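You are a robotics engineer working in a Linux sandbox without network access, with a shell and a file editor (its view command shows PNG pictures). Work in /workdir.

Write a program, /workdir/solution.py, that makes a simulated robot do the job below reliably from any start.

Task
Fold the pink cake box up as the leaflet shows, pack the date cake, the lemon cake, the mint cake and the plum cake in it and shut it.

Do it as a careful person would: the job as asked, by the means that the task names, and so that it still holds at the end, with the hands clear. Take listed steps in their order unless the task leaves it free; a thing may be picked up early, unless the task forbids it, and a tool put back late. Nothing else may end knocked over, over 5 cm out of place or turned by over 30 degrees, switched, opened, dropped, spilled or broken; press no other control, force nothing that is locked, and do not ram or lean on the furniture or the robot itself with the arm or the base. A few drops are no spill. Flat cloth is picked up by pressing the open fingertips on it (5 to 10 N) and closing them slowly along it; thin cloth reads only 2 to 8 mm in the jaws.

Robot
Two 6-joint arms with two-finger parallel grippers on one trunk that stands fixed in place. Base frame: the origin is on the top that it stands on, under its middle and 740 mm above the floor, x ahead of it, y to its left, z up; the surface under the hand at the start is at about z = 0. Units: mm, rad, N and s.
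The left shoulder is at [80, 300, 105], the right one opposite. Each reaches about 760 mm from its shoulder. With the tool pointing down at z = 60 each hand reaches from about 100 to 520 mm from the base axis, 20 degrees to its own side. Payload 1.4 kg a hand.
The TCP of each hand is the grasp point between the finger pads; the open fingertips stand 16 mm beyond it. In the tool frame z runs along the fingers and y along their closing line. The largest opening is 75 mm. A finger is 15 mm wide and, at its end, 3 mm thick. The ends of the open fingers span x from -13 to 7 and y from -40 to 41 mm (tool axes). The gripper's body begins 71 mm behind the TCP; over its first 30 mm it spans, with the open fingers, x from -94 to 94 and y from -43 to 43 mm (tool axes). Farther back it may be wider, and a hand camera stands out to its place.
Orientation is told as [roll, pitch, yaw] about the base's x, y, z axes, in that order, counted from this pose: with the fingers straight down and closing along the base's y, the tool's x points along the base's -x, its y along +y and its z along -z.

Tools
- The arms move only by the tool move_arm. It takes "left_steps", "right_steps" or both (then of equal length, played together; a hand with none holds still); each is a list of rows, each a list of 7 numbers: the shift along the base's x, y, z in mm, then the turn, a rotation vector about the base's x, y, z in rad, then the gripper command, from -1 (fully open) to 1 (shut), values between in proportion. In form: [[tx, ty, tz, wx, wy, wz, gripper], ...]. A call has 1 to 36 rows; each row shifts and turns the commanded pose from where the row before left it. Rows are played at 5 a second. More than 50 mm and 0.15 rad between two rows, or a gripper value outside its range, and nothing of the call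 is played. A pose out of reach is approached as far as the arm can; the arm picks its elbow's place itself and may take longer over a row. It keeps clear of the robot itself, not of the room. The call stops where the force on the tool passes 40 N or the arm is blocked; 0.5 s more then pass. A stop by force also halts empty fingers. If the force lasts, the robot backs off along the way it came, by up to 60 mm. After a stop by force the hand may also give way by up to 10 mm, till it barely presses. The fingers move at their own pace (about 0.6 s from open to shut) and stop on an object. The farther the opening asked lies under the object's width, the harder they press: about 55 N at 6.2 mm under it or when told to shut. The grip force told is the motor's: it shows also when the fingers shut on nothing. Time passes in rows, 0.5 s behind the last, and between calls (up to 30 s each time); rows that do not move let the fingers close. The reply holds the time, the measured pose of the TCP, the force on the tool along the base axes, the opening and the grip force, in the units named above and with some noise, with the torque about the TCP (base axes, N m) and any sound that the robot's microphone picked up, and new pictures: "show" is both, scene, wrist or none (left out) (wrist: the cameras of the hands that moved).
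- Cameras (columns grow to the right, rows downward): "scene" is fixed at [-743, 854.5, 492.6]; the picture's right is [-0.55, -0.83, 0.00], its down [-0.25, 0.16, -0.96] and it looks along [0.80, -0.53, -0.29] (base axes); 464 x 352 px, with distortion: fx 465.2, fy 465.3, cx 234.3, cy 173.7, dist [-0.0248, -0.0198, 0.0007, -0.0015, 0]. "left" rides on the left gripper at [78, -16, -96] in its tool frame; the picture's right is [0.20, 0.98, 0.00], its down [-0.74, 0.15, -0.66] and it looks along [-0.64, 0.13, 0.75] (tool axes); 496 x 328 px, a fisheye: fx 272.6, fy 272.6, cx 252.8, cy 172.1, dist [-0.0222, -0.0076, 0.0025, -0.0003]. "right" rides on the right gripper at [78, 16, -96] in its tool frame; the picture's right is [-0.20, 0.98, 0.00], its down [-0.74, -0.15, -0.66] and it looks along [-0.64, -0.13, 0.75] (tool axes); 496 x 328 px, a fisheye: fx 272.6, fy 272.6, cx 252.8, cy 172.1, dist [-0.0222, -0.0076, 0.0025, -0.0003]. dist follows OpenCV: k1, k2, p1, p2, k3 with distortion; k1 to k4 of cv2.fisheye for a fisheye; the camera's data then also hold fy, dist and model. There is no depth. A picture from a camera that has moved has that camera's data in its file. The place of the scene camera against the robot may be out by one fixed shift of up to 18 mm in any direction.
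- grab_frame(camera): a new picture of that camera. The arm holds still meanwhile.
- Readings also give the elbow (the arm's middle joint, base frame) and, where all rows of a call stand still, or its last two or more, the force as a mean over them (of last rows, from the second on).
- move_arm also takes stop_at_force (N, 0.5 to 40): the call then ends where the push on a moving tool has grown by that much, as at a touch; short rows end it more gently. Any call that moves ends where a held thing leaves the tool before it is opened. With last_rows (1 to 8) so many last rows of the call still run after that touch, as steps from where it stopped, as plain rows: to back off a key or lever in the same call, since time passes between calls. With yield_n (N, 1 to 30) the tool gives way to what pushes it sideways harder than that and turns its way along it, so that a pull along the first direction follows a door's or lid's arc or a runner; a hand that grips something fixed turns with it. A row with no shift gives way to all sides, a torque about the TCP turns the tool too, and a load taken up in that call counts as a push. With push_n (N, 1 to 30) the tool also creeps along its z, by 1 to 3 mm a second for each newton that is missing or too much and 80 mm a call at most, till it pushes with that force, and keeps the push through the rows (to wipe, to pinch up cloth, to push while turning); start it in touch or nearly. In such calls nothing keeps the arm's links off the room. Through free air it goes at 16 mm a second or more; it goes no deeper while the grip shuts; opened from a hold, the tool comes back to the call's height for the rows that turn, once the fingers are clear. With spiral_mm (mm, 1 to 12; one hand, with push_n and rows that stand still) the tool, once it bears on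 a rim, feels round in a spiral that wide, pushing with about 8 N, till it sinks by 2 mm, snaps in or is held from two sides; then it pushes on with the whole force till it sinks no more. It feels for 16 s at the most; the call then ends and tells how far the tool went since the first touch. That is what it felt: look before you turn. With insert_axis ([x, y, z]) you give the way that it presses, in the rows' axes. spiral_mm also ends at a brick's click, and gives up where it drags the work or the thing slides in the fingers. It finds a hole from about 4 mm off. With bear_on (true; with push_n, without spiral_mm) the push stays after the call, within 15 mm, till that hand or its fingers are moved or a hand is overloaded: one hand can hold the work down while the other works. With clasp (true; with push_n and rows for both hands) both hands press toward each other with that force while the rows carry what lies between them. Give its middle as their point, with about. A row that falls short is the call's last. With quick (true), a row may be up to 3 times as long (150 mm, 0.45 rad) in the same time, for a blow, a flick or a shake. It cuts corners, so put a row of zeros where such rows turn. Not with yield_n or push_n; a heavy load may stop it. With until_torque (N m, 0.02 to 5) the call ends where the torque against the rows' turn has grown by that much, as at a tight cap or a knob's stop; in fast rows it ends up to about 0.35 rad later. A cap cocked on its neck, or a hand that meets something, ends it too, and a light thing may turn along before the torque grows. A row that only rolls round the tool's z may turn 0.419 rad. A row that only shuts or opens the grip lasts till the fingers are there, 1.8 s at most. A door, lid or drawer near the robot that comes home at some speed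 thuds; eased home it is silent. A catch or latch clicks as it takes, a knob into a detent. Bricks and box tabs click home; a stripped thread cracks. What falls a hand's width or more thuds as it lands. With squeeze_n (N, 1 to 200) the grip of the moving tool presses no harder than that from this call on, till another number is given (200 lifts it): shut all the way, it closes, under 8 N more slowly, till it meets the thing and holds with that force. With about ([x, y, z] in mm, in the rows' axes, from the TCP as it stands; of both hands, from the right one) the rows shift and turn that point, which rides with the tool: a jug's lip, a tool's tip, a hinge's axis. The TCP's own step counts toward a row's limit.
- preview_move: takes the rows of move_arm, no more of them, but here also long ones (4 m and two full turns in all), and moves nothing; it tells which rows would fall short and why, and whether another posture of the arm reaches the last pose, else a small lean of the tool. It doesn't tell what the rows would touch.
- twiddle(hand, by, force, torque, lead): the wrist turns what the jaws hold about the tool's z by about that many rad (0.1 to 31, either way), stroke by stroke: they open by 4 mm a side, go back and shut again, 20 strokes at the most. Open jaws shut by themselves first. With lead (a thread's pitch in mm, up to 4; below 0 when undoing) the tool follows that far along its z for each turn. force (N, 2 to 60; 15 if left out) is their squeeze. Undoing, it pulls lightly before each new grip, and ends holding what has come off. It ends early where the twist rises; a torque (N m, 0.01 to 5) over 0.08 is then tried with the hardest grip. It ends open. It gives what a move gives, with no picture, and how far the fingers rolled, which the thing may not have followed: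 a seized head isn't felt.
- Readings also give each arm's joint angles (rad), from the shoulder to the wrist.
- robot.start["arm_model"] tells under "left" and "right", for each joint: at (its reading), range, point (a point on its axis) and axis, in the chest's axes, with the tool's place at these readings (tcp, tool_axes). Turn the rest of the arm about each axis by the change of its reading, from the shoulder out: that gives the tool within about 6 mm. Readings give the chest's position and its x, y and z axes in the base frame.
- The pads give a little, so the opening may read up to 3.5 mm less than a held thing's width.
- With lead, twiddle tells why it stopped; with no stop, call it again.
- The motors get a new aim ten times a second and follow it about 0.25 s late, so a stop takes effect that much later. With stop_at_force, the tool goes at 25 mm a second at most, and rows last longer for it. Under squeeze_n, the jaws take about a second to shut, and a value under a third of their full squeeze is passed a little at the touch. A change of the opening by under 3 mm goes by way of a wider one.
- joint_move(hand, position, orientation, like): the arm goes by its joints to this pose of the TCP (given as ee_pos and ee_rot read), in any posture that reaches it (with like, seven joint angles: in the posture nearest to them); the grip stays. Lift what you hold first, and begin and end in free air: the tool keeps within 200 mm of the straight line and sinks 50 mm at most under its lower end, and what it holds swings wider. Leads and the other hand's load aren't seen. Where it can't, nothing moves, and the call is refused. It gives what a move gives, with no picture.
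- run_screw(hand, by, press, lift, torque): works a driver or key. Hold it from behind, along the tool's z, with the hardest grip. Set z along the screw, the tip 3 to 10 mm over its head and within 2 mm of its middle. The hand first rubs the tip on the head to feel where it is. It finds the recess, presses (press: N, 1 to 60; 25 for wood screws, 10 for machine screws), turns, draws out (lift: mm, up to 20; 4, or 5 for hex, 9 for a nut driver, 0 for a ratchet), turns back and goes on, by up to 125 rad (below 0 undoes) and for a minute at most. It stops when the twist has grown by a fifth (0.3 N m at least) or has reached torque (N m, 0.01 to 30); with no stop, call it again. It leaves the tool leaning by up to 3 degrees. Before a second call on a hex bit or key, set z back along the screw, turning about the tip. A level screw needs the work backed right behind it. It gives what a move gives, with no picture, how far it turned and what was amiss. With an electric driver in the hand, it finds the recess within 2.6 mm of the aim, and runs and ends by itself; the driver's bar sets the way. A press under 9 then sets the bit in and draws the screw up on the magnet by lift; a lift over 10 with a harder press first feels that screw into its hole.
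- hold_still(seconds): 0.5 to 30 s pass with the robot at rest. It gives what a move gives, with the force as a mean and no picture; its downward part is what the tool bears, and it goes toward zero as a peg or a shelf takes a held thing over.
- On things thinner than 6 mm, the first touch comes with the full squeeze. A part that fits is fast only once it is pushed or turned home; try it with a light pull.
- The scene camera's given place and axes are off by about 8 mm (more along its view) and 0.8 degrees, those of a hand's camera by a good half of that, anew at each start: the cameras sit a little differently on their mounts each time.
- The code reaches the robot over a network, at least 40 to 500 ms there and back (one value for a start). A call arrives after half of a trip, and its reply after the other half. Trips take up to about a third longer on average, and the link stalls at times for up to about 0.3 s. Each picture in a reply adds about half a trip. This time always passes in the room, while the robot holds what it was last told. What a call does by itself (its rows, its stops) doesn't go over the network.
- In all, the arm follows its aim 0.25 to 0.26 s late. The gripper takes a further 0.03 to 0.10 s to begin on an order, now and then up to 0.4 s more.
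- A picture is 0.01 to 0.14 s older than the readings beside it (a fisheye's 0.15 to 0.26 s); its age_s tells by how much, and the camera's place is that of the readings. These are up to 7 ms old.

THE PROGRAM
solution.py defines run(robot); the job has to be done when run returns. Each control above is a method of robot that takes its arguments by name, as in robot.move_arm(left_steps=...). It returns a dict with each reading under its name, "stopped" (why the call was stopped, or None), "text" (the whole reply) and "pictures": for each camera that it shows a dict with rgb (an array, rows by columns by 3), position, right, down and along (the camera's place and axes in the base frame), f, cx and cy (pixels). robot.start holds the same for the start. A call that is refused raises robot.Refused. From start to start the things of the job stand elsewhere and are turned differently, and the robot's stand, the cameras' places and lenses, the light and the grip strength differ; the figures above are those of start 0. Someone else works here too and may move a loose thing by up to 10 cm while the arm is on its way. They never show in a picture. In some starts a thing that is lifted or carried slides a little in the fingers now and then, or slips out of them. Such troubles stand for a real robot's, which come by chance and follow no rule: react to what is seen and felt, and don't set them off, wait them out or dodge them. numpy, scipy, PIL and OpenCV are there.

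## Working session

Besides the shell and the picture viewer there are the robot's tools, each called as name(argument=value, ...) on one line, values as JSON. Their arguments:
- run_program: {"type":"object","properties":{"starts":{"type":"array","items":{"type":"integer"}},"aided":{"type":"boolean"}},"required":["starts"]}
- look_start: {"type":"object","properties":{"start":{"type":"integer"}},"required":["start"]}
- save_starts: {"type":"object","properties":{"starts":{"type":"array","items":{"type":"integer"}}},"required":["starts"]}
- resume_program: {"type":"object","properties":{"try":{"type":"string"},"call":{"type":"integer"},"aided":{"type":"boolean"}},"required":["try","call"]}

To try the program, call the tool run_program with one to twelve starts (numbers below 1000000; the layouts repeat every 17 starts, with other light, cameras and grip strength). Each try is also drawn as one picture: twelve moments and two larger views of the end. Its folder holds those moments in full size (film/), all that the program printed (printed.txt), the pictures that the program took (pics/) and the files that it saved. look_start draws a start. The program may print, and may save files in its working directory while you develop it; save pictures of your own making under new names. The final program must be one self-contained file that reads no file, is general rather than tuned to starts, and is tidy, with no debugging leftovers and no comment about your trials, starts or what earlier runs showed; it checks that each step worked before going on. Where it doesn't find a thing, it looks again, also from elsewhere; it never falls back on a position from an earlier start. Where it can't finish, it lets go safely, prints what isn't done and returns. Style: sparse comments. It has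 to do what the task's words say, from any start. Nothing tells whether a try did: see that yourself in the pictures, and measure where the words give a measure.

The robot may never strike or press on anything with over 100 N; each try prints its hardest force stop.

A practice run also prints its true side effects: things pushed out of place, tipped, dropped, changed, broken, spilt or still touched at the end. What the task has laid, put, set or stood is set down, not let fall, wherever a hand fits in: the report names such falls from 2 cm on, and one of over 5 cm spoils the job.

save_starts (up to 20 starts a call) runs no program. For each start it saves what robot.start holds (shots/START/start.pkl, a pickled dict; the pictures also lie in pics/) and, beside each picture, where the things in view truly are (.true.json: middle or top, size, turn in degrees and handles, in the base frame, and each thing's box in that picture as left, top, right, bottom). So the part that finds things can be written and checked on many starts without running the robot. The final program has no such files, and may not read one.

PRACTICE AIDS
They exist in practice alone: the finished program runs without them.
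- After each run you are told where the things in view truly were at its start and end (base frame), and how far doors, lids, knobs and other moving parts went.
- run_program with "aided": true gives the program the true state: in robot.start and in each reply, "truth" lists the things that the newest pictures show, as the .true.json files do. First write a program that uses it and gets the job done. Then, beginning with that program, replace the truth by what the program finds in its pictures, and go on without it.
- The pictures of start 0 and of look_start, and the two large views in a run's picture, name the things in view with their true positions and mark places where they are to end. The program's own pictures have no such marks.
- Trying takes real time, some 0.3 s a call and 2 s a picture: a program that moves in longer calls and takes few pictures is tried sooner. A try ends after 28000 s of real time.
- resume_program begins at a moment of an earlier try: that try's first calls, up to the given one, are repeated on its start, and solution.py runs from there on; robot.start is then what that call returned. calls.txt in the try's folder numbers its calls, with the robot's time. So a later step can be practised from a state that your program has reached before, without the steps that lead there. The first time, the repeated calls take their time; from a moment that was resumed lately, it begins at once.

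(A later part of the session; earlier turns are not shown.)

```bash
cd /workdir && for a in "5 475 494" "6 399 416" "10 399 416" "13 399 417" "20 393 411"; do echo "## $a"; B=1 python3 tools/tr.py 119 $a back lid tuck wing+ wing- ; done
```

```text
## 5 475 494
475 pic r (387,74,14) back 44/46 lid nan/11 tuck nan/80 wing+ nan/90 wing- nan/96
476 move l 0 (139,13,81) F (1,-1,0) o0 r 11 (-235,-36,188) F (1,-1,-2) o0  
477 move l 0 (139,13,81) F (0,-0,-0) o0 r 32 (-3,-8,82) F (0,0,-2) o0  
478 pic l (384,77,13) back 90/92 lid 70/69 tuck 77/76 wing+ 88/90 wing- 95/96
479 move l 0 (141,10,82) F (1,-1,-1) o0 r 2 (-3,-9,80) F (-1,1,-2) o0  
480 pic l (384,77,13) back 90/92 lid 71/70 tuck 77/74 wing+ 88/90 wing- 95/96
481 move l 1 (125,10,86) F (-5,0,-0) o0 r 0 (-3,-10,80) F (0,2,-2) o0  
482 move l 16 (68,9,57) F (-1,1,-1) o0 r 0 (-7,-10,78) F (1,0,-0) o0  
483 move l 0 (68,9,57) F (-1,-1,-3) o0 r 3 (-4,-13,56) F (0,-2,-2) o0  
484 move l 4 (130,11,92) F (5,-1,2) o0 r 0 (-4,-13,55) F (0,-1,-2) o0  
485 move l 0 (130,11,92) F (4,0,0) o0 r 2 (-3,-13,47) F (1,-0,-7) o0  
486 hold l 0 (131,12,92) F (3,-1,1) o0 r 0 (-3,-13,47) F (1,-1,-8) o0  
487 move l 0 (132,12,92) F (3,-0,0) o0 r 7 (0,-14,121) F (3,2,1) o0  
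488 move l 4 (117,0,101) F (-3,1,0) o0 r 0 (0,-14,121) F (2,2,1) o0  
489 move l 0 (117,-0,101) F (-3,1,-0) o0 r 4 (-1,-16,129) F (-1,-1,1) o0  
490 move l 18 (50,215,137) F (-1,1,-1) o0 r 0 (-0,-17,129) F (1,1,1) o0  
491 move l 0 (50,215,137) F (-2,0,-1) o0 r 10 (-152,-66,131) F (-0,-0,0) o0  
492 hold l 0 (49,215,137) F (-1,0,-0) o0 r 0 (-153,-66,131) F (-1,-1,-1) o0  
493 move l 0 (49,215,137) F (-1,0,0) o0 r 13 (96,17,144) F (3,1,1) o75  
494 pic r (376,70,18) back nan/87 lid 92/91 tuck 87/74 wing+ 88/90 wing- 95/96
## 6 399 416
399 pic r (370,124,34) back nan/45 lid 12/9 tuck 71/72 wing+ 93/94 wing- 95/96
400 move l 0 (137,13,84) F (1,-0,0) o0 r 31 (-1,-1,83) F (-3,-1,-2) o0  
401 pic l (372,124,33) back 90/91 lid 69/69 tuck 71/70 wing+ 93/94 wing- 95/96
402 move l 0 (136,14,87) F (2,-1,0) o0 r 2 (-3,-1,77) F (-3,-1,-3) o0  
403 pic l (371,125,33) back 90/91 lid 72/72 tuck 71/70 wing+ 93/94 wing- 95/96
404 move l 15 (60,14,52) F (-0,-1,-1) o0 r 0 (-7,-2,75) F (-0,-1,-2) o0  
405 move l 0 (60,14,52) F (-2,0,-2) o0 r 3 (-6,-1,57) F (0,-0,-3) o0  
406 move l 4 (127,12,83) F (3,-0,1) o0 r 0 (-6,-1,55) F (-1,-0,-2) o0  
407 move l 0 (127,12,83) F (3,-1,-0) o0 r 2 (-5,-0,46) F (-1,-0,-5) o0  
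408 hold l 0 (128,11,84) F (2,-0,1) o0 r 0 (-6,-0,46) F (-3,-1,-5) o0  
409 move l 0 (128,11,84) F (2,-0,0) o0 r 7 (-13,-9,112) F (-2,-1,-1) o0  
410 move l 4 (127,13,90) F (1,0,1) o0 r 0 (-14,-9,112) F (-3,-1,-0) o0  
411 move l 0 (127,13,90) F (0,-0,1) o0 r 5 (-32,-10,114) F (-4,-2,-1) o0  
412 move l 8 (119,131,129) F (-2,1,-1) o0 r 0 (-33,-10,112) F (-5,-2,-1) o0  
413 move l 0 (119,131,130) F (-2,0,-1) o0 r 9 (-197,-47,136) F (-1,-1,-1) o0  
414 hold l 0 (118,131,130) F (-1,0,-0) o0 r 0 (-197,-48,135) F (-1,-0,-1) o0  
415 move l 0 (118,131,130) F (-1,1,-1) o0 r 15 (73,-23,127) F (-1,-1,-0) o75  
416 pic r (361,115,35) back nan/87 lid 94/94 tuck 86/70 wing+ 93/94 wing- 94/96
## 10 399 416
399 pic r (340,256,49) back nan/44 lid 12/11 tuck 77/77 wing+ 91/93 wing- 90/91
400 move l 0 (133,14,82) F (1,-0,-0) o0 r 30 (-2,-1,93) F (0,-0,-1) o0  
401 pic l (340,256,49) back 90/91 lid 64/63 tuck 77/75 wing+ 91/92 wing- 90/91
402 move l 0 (135,13,83) F (2,0,-1) o0 r 2 (0,-0,77) F (-1,-1,-2) o0  
403 pic l (339,256,49) back 90/94 lid 74/71 tuck 77/76 wing+ 91/93 wing- 90/91
404 move l 15 (77,7,81) F (-4,-6,-13) o0 r 0 (-2,-4,72) F (1,1,-2) o0  
405 move l 0 (77,7,81) F (-4,-6,-12) o0 r 3 (-3,-3,69) F (4,1,-11) o0  
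406 move l 4 (124,10,86) F (3,1,0) o0 r 0 (-1,-2,59) F (-1,1,-6) o0  
407 move l 0 (124,11,86) F (1,1,0) o0 r 2 (2,-1,54) F (1,-1,-9) o0  
408 hold l 0 (124,11,86) F (1,-0,0) o0 r 0 (2,-0,53) F (1,1,-8) o0  
409 move l 0 (125,11,86) F (2,0,-0) o0 r 8 (0,-2,111) F (2,1,2) o0  
410 move l 4 (102,12,95) F (-3,-1,1) o0 r 0 (1,-3,112) F (-0,0,0) o0  
411 move l 0 (101,12,95) F (-1,-1,-0) o0 r 4 (1,-4,121) F (4,1,2) o0  
412 move l 13 (112,31,136) F (1,-0,1) o0 r 0 (1,-4,123) F (0,1,1) o0  
413 move l 0 (112,30,136) F (0,0,1) o0 r 11 (-281,-50,138) F (-1,-0,-0) o0  
414 hold l 0 (113,30,137) F (0,-1,0) o0 r 0 (-282,-51,138) F (-3,-0,-1) o0  
415 move l 0 (133,34,137) F (-4,-3,1) o0 r 13 (19,-3,114) F (11,5,1) o74  
416 pic r (339,256,49) back 66/88 lid 58/90 tuck 51/76 wing+ 90/93 wing- 90/91
## 13 399 417
399 pic l (300,-134,-63) back nan/41 lid 10/11 tuck 71/71 wing+ 89/88 wing- 103/105
400 move l 31 (-2,6,87) F (0,-0,-2) o0 r 0 (140,-7,84) F (1,1,0) o0  
401 pic r (296,-136,-64) back 90/92 lid 68/66 tuck 71/71 wing+ 89/88 wing- 102/105
402 move l 2 (-4,11,78) F (-1,-1,-2) o0 r 0 (141,-0,85) F (2,0,1) o0  
403 pic r (295,-136,-64) back 90/92 lid 74/72 tuck 71/72 wing+ 89/88 wing- 102/105
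404 move l 0 (-3,11,78) F (-2,-1,-1) o0 r 1 (124,-5,82) F (-2,-1,-0) o0  
405 move l 0 (-9,12,76) F (1,-2,-4) o0 r 14 (69,-9,74) F (-8,3,-10) o0  
406 move l 3 (-9,12,74) F (1,-1,-12) o0 r 0 (69,-9,73) F (-6,3,-9) o0  
407 move l 0 (-3,12,61) F (-0,0,-4) o0 r 4 (127,-7,85) F (2,0,2) o0  
408 move l 2 (-3,12,56) F (-2,-2,-10) o0 r 0 (127,-7,85) F (2,1,2) o0  
409 hold l 0 (-3,12,55) F (-1,-1,-10) o0 r 0 (128,-7,85) F (1,1,0) o0  
410 move l 7 (6,12,123) F (5,-0,3) o0 r 0 (128,-7,85) F (2,0,0) o0  
411 move l 5 (-40,-5,133) F (-3,-2,-2) o0 r 0 (128,-7,85) F (1,1,0) o0  
412 move l 0 (-37,-6,138) F (-4,-1,-4) o0 r 4 (129,-7,97) F (1,0,1) o0  
413 move l 7 (-159,32,135) F (-3,-0,-1) o0 r 0 (130,-7,97) F (1,-0,0) o0  
414 move l 0 (-159,32,135) F (-2,-2,-1) o0 r 7 (186,-98,138) F (-2,-0,-1) o0  
415 hold l 0 (-159,32,135) F (-2,0,0) o0 r 0 (185,-98,137) F (-1,-0,-0) o0  
416 move l 13 (74,-11,136) F (6,-1,1) o75 r 0 (185,-98,137) F (-1,-1,-1) o0  
417 pic l (295,-136,-64) back 66/88 lid 59/90 tuck 37/72 wing+ 88/88 wing- 102/105
## 20 393 411
393 pic l (312,-124,-65) back nan/44 lid 11/11 tuck 73/76 wing+ 92/92 wing- nan/96
394 move l 30 (-3,7,87) F (3,1,0) o0 r 0 (131,-3,78) F (1,0,0) o0  
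395 pic r (307,-120,-65) back nan/93 lid 68/66 tuck 73/75 wing+ 92/92 wing- 93/96
396 move l 2 (2,10,81) F (-1,-1,-2) o0 r 0 (136,0,76) F (0,-0,1) o0  
397 pic r (306,-120,-66) back 91/92 lid 72/69 tuck 73/75 wing+ 92/92 wing- 93/95
398 move l 0 (2,11,80) F (-0,1,-1) o0 r 1 (121,-7,89) F (-1,-0,0) o0  
399 move l 0 (-1,11,78) F (0,-1,-1) o0 r 16 (66,-11,60) F (0,1,-1) o0  
400 move l 3 (-1,11,75) F (1,-2,-12) o0 r 0 (66,-11,60) F (-1,-0,-2) o0  
401 move l 0 (5,11,62) F (1,1,-3) o0 r 4 (122,-6,91) F (2,1,2) o0  
402 move l 2 (5,11,56) F (-1,-2,-11) o0 r 0 (122,-6,91) F (1,1,-0) o0  
403 hold l 0 (5,11,55) F (-2,-0,-9) o0 r 0 (123,-5,92) F (1,1,2) o0  
404 move l 7 (4,12,123) F (5,1,2) o0 r 0 (123,-5,92) F (1,-0,1) o0  
405 move l 4 (-15,20,133) F (-4,-1,-2) o0 r 0 (123,-5,92) F (1,1,-0) o0  
406 move l 0 (-15,20,133) F (-3,-1,-2) o0 r 4 (124,-4,101) F (2,2,0) o0  
407 move l 6 (-167,71,133) F (-1,0,-0) o0 r 0 (124,-4,101) F (-0,0,1) o0  
408 move l 0 (-167,71,133) F (-2,0,0) o0 r 7 (247,-30,97) F (-1,-1,1) o0  
409 hold l 0 (-168,71,133) F (-1,-1,-1) o0 r 0 (247,-29,98) F (0,0,0) o0  
410 move l 10 (47,53,132) F (6,2,2) o75 r 0 (247,-29,98) F (-1,0,0) o0  
411 pic l (306,-120,-66) back 65/88 lid 60/90 tuck 32/75 wing+ 92/92 wing- 93/95
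```

```bash
cd /workdir && sed -n '/^NAMES/,$p' src/see.py | head -190; grep -n "def hand_spheres" -B22 -A14 src/room.py; cat tools/ed.py
```

```text
NAMES = list(PANELS)
CARRIES = np.eye(len(NAMES), dtype=bool)
for _k, _name in enumerate(NAMES[1:], 1):
    CARRIES[:, _k] |= CARRIES[:, NAMES.index(PANELS[_name][0])]
BORDERS = np.array([np.resize(ConvexHull(outline).equations, (8, 3)) for *_, outline in PANELS.values()])
HINGE_POINTS = np.array([(*point, CARD / 2, 1) for _, point, _, _ in PANELS.values()])
HINGE_AXES = np.array([(out[1], -out[0], 0, 0) for _, _, out, _ in PANELS.values()], float)


def outline_samples(step=7):
    """Points along the panels' outlines: panel, place, outward direction and the panel that joins there (-1 at a cut edge)."""
    rows = []
    for k, (*_, outline) in enumerate(PANELS.values()):
        hull = ConvexHull(outline)
        for (a, b), normal in zip(hull.points[hull.simplices], hull.equations[:, :2]):
            n = int(norm(b - a) / step) + 1
            for p in a + (np.arange(n)[:, None] + 0.5) / n * (b - a):
                gaps = (BORDERS @ vec(*p + 0.5 * normal, 1)).max(-1)
                tab = 4 * (p[0] > 185 and 29 < abs(p[1]) < 61)
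                rows.append((k, (p[0] + tab, p[1], 0), (*normal, 0), gaps.argmin() if gaps.min() < 0 else -1))
    return [np.array(column) for column in zip(*rows)]


OWNER, SPOT, OUTWARD, JOINED = outline_samples()


def crossings(frames, eye, points, margin):
    """For each panel, how far (mm) behind each point the line of sight passes through it; nan if it does not."""
    R, origin = frames[:, :3, :3], frames[:, None, :3, 3]
    c, d = (eye - origin) @ R, (points - eye) @ R
    t = (CARD / 2 - c[..., 2]) / (d[..., 2] + 1e-9)
    slant = np.minimum(np.abs((d[..., :2] / (d[..., 2:] + 1e-9)) @ BORDERS[..., :2].transpose(0, 2, 1)), 12)
    gap = (c + t[..., None] * d)[..., :2] @ BORDERS[..., :2].transpose(0, 2, 1) + BORDERS[:, None, :, 2] - margin * slant
    return np.where((gap.max(-1) < margin) & (t > 0), (t - 1) * norm(points - eye), np.nan)


class Edges:
    """The outline points that a camera at pose C can see."""

    def __init__(self, sight, C, B, angles):
        self.frames = B @ np.array(list(panel_frames(angles).values())[1:])
        R, origin, eye, cut = self.frames[OWNER, :3, :3], self.frames[OWNER, :3, 3], C[:3, 3], JOINED < 0
        up, out = R[:, :, 2], dot(R, OUTWARD[:, None])
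        inner = (dot(eye - origin, up) > CARD / 2)[:, None]
        p = dot(R, SPOT[:, None]) + origin + inner * CARD * (up - ~cut[:, None] * out / 2)
        across = (1 - 2 * inner) * CARD * up
        uv, ahead, beyond, under = sight.view.project(np.array([p, p + np.cross(up, out), p + out, p + across]), C)
        normal, bare = (ahead - uv)[:, ::-1] * (1, -1), cut & (dot(eye - p, out) > 0) & (p[:, 2] > 7)
        normal *= (np.sign(dot(normal, np.where(bare[:, None], under, beyond) - uv)) / (norm(normal) + 1e-9))[:, None]
        broad, strip = dot(normal, beyond - uv) > 0.12, bare & (dot(normal, under - uv) > 1.8)
        fold = dot(up, self.frames[JOINED, :3, 2]) < 0.8
        keep = np.flatnonzero(sight.shows(uv, norm(p - eye)) & (broad | strip) & (cut | fold))
        other = np.arange(len(NAMES))[:, None] != OWNER
        keep = keep[~((crossings(self.frames, eye, (p - 2.5 * out * ~strip[:, None])[keep], 1.2) < -0.5) & other[:, keep]).any(0)]
        past = p + np.where(strip[:, None], 1.7 * across, 3.5 * out)
        backed = ((crossings(self.frames, eye, past[keep], 0.8) > -9) & other[:, keep]).any(0)
        near, far = backed | broad[keep], keep[backed & strip[keep]]
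        self.sure = np.r_[(~backed | strip[keep])[near], strip[far]]
        near = keep[near]
        self.owner, self.weight = OWNER[np.r_[near, far]], np.minimum(norm(ahead - uv), 1)[np.r_[near, far]]
        self.p, self.uv, self.normal = np.r_[p[near], (p + across)[far]], np.r_[uv[near], under[far]], np.r_[normal[near], -normal[far]]


# A finger's outline in the tool's frame, y counted from its pad: the edges that the camera sees, then its root and rail
FINGER = np.array([(5.8, 0, 16), (6.6, 2.6, 16), (6.6, 7.4, -11.3), (6.8, 22.2, -47), (-59.7, 2.9, -45), (-4, -0.7, 16), (7, 24, -59), (-70, 24, -60), (-70, 2, -60)])
RAIL = np.array([(-27, y, -63) for y in range(-90, 91, 30)] + [(-27, y, -110) for y in range(90, -91, -30)], float)


def finger_outlines(opening):
    return [(FINGER + Y * opening / 2) * (1, f, 1) for f in (1, -1)]


def camera_seat(views, mount):
    """Where a hand's camera truly sits, told by its open fingers."""
    grey = cv2.GaussianBlur(np.mean([view.rgb.mean(-1) for view in views], 0).astype(np.float32), (0, 0), 0.8)
    lines = [(F[k], F[k + 1], f, n) for F, f in zip(finger_outlines(WIDE), (1, -1)) for k, n in ((0, 3), (1, 9), (2, 8), (4, 8))]
    p = np.vstack([np.linspace(a, b, n + 2)[1:-1] for a, b, _, n in lines])
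    along = np.vstack([np.tile(f * unit(b - a), (n, 1)) for a, b, f, n in lines])
    normal = (views[0].project(p + along, mount) - views[0].project(p, mount))[:, ::-1] * (1, -1)

    def contrast(x, width):
        uv = views[0].project(p + x[:, None, :3] + np.cross(x[:, None, 3:], p), mount)
        outer, inner = (sample(grey, uv + s * (1.5 + 5 * width) * normal / norm(normal)[:, None]) for s in (1, -1))
        return np.tanh((outer - inner) / grey.mean() * 1.5).mean(-1) - 15 * dot(x[:, 3:], x[:, 3:])

    x = climb(contrast, np.zeros(6), (5, 4, 7, 0.006, 0.006, 0.006), 10, 2000, 30)[0]
    return inv(pose(x[:3], rot(x[3:]))) @ mount


class Sight:
    """A hand camera's picture made ready for finding things: its pinkness, and how far it sees past the robot."""

    def __init__(self, view, side, q, seat, opening, balls):
        self.view, self.side, self.q, self.seat = view, side, q, seat
        self.rgb = cv2.GaussianBlur(view.rgb.astype(np.float32), (0, 0), 1.0)
        self.pink = np.log(self.rgb + 6) @ np.float32([1, -1.6, 0.6])
        rays = view.rays(np.stack(np.meshgrid(np.arange(2, view.w + 2, 4), np.arange(2, view.h + 2, 4)), -1))
        ahead = rays @ balls[:, :3].T
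        hit = (ahead > 0) & (dot(balls[:, :3], balls[:, :3]) - ahead ** 2 < (balls[:, 3] + 3) ** 2)
        self.range = np.where(hit, ahead - balls[:, 3], 1e4).min(-1).astype(np.float32)
        for points in *finger_outlines(opening), RAIL:
            hull = cv2.convexHull(np.round(view.project(points, seat) / 4 - 0.5).astype(np.int32))
            cv2.polylines(cv2.fillConvexPoly(self.range, hull, 0), [hull], True, 0, 2)

    def shows(self, uv, distance):
        u, v = np.moveaxis(np.clip(uv, 0, (self.view.w - 1, self.view.h - 1)).astype(int) // 4, -1, 0)
        return self.view.inside(uv, 4) & (self.range[v, u] > distance)

    def offsets(self, edges, reach):
        """How far along its normal each outline point finds its edge, and how plain (0 to 1) that is."""
        steps = np.arange(-reach - 3, reach + 4.0)
        line = edges.uv[:, None] + steps[:, None] * edges.normal[:, None]
        aside = edges.normal[:, None, ::-1] * (1.5, -1.5)
        level = sum(sample(self.pink, line + s * aside) for s in (-1, 0, 1)) / 3
        drop = (level[:, :-4] + level[:, 1:-3] - level[:, 3:-1] - level[:, 4:]) / 2
        drop = np.where(edges.sure[:, None], drop, np.abs(drop))
        peak = (drop[:, 1:-1] >= np.maximum(drop[:, :-2], drop[:, 2:])) & self.shows(line[:, 3:-3], 1)
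        plain = peak * np.clip((drop[:, 1:-1] - 0.04) / 0.08, 0, 1)
        i, k = np.arange(len(line)), ((plain + peak * drop[:, 1:-1]) / (1 + (steps[3:-3] / reach) ** 2)).argmax(1)
        a, b, c = drop[i, k], drop[i, k + 1], drop[i, k + 2]
        return steps[k + 3] + np.clip(0.5 * (c - a) / np.maximum(2 * b - a - c, 1e-4), -1, 1), plain[i, k]


CREASES = slice(3, 2 + len(NAMES))
JOINTS = {side: slice(CREASES.stop + 12 * i, CREASES.stop + 12 * (i + 1)) for i, side in enumerate(SIGN)}
FOUND = 0.62
JOINT_OFFSET, JOINT_PLAY = vec(0.6, 1.1, 1.1, 2.5, 1.6, 2.0), vec(0.2, 0.12, 0.15, 0.25, 0.25, 0.3)


class Belief:
    """A Kalman filter over the box's place, its creases' angles and each arm's lasting and passing joint offsets (mm, degrees)."""

    def __init__(self, starts):
        self.x, self.starts = np.zeros(JOINTS['right'].stop), starts
        self.levers = {side: (jacobian(side, q)[:, :3].T * DEG, sag(side, q) / DEG) for side, q in starts.items()}
        self.P = np.diag(np.r_[40, 40, 10, np.full(len(NAMES) - 1, 0.3), np.tile(np.r_[JOINT_OFFSET, JOINT_PLAY], 2)] ** 2)
        self.postures, self.fixed, self.suspects = dict.fromkeys(SIGN, np.zeros(6)), set(NAMES), []

    @staticmethod
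    def box(x):
        return flat(x[0], x[1], x[2] * DEG), dict(zip(NAMES, np.r_[0, x[CREASES]]))

    def offsets(self, side, x=None):
        return (self.x if x is None else x)[JOINTS[side]].reshape(2, 6).sum(0) * DEG

    def feet(self, x):
        """The readings are true in the start posture, so an arm's errors there show as a shift of its foot."""
        return {side: RECKONED[side] - lever @ (x[JOINTS[side]][:6] + bend) for side, (lever, bend) in self.levers.items()}

    def doubt(self, name):
        return np.sqrt(np.diag(self.P)[2 + NAMES.index(name)])

    def expect(self, name, angle, doubt):
        (self.fixed.add if doubt < 1 else self.fixed.discard)(name)
        k = 2 + NAMES.index(name)
        self.P[k] = self.P[:, k] = 0
        self.x[k], self.P[k, k] = angle, doubt ** 2

    def stir(self, shift, B=None, creases=0.0):
        self.P[:3, :3] += np.diag(vec(shift, shift, shift / 3) ** 2)
        self.P[CREASES, CREASES] += np.diag([(creases * (name not in self.fixed)) ** 2 for name in NAMES[1:]])
        if B is not None:
            self.x[:3] = B[0, 3], B[1, 3], heading(B) / DEG

    def suspect(self, B=None, **angles):
        """Notes another state that the next pictures are to be tried against."""
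        B, angles = self.box(self.x)[0] if B is None else B, dict(self.box(self.x)[1], **angles)
        self.suspects.append([B[0, 3], B[1, 3], self.x[2] + wrap(heading(B) - self.x[2] * DEG) / DEG, *(angles[name] for name in NAMES[1:])])

    def moved(self, side, q):
        play = np.arange(len(self.x))[JOINTS[side]][6:]
        fade = np.ones(len(self.x))
        fade[play] = 0.7 * np.exp(-norm(q - self.postures[side]))
        self.x, self.P, self.postures[side] = self.x * fade, self.P * fade * fade[:, None], q
        self.P[play, play] += (1 - fade[play] ** 2) * JOINT_PLAY ** 2

    def slopes(self, sight, x):
        """The edges in view, and how they move across the picture with each part of the state."""
        T, points, axes = forward(sight.side, sight.q + self.offsets(sight.side, x), self.feet(x))
        edges = Edges(sight, T @ sight.seat, *self.box(x))
        slope = dot(sight.view.project(edges.p + 0.1 * np.eye(3)[:, None], T @ sight.seat) - edges.uv, edges.normal).T / 0.1
        points = np.vstack([dot(edges.frames, HINGE_POINTS[:, None])[:, :3], points])
        axes = np.vstack([Z, dot(edges.frames, HINGE_AXES[:, None])[1:, :3], -axes])
        swing = (np.cross(edges.p, slope) @ axes.T + slope @ np.cross(points, axes).T) * DEG
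        J = np.zeros((len(slope), len(x)))
        J[:, :CREASES.stop] = np.hstack([slope[:, :2], swing[:, :-6] * CARRIES.T[edges.owner]])
        J[:, JOINTS[sight.side]] = np.hstack([swing[:, -6:] + slope @ self.levers[sight.side][0], swing[:, -6:]])
        return edges, J

    def haze(self, sight, names, P=None):
1-
2-
3-# Spheres that cover the hand (x, y, z, radius in the tool's frame; last column: which finger it rides on)
4-HAND_SPHERES = np.array(
5-    [(x, f * y, z, r, f) for f in (1, -1) for x, y, z, r in (
6-        (0, 2, 11, 5), (-7, 3, -1, 11), (-4, 6, -20, 11), (-28, 5, -22, 12), (-4, 9, -44, 14), (-54, 10, -51, 19))]
7-    + [(x, y, -80, 26, 0) for x in (-12, -72) for y in (-22, 22)]
8-    + [(-44, 0, -125, 38, 0), (20, 0, -108, 12, 0), (48, 0, -102, 14, 0)], float)
9-ARM_RADII = vec(34, 34, 36, 49, 42, 32, 32, 42, 42, 43)
10-RADII = np.r_[HAND_SPHERES[:, 3], 19, ARM_RADII]
11-WARY_RADII = RADII + np.r_[np.zeros(len(RADII) - 10), 6, 6, 8, 12, 26, 15, 8, 4, 0, 0]
12-FINGERS = 12
13-
14-
15:def hand_spheres(T, opening, sign=0):
16-    local = np.vstack([HAND_SPHERES, (78, -16 * sign, -96, 0, 0)])
17-    local = local[:, :3] + Y * local[:, 4:] * np.asarray(opening, float)[..., None, None] / 2
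18-    return local @ np.swapaxes(T[..., :3, :3], -1, -2) + T[..., None, :3, 3]
19-
20-
21-def spheres(side, q, opening):
22-    """Middles of the spheres that cover an arm; the first FINGERS of them are the fingers."""
23-    T, points, axes = forward(side, q)
24-    _, shoulder, elbow, wrist, hand, _ = np.moveaxis(points, -2, 0)
25-    fore = (wrist - elbow) / np.hypot(FORE, FORE_RISE)
26-    knee = elbow + 60 * fore + 45 * np.cross(fore, axes[..., 1, :])
27-    links = ([shoulder + s * (elbow - shoulder) for s in (0.3, 0.52, 0.74, 1)] + [knee + s * (wrist - knee) for s in (0, 0.35, 0.65, 1)]
28-             + [hand, hand + 68 * SIGN[side] * axes[..., 4, :]])
29-    return np.concatenate([hand_spheres(T, opening, SIGN[side]), np.stack(links, -2)], -2)
def sub(f,*pairs):
    p='/workdir/src/'+f+'.py'; s=open(p).read()
    for a,b in zip(pairs[::2],pairs[1::2]):
        assert s.count(a)==1,(f,s.count(a),a[:80])
        s=s.replace(a,b)
    open(p,'w').write(s)
def cut(f,a,b,new):
    """replace from a up to (not including) b; b None: to the end"""
    p='/workdir/src/'+f+'.py'; s=open(p).read()
    assert s.count(a)==1,(f,s.count(a),a)
    i=s.index(a); j=len(s) if b is None else s.index(b,i+1)
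    open(p,'w').write(s[:i]+new+s[j:])
def add(f,new): open('/workdir/src/'+f+'.py','a').write(new)
```

```bash
cd /workdir && python3 tools/v.py 119 13 401 403r 417r 419r
```

```text
(no output)
```

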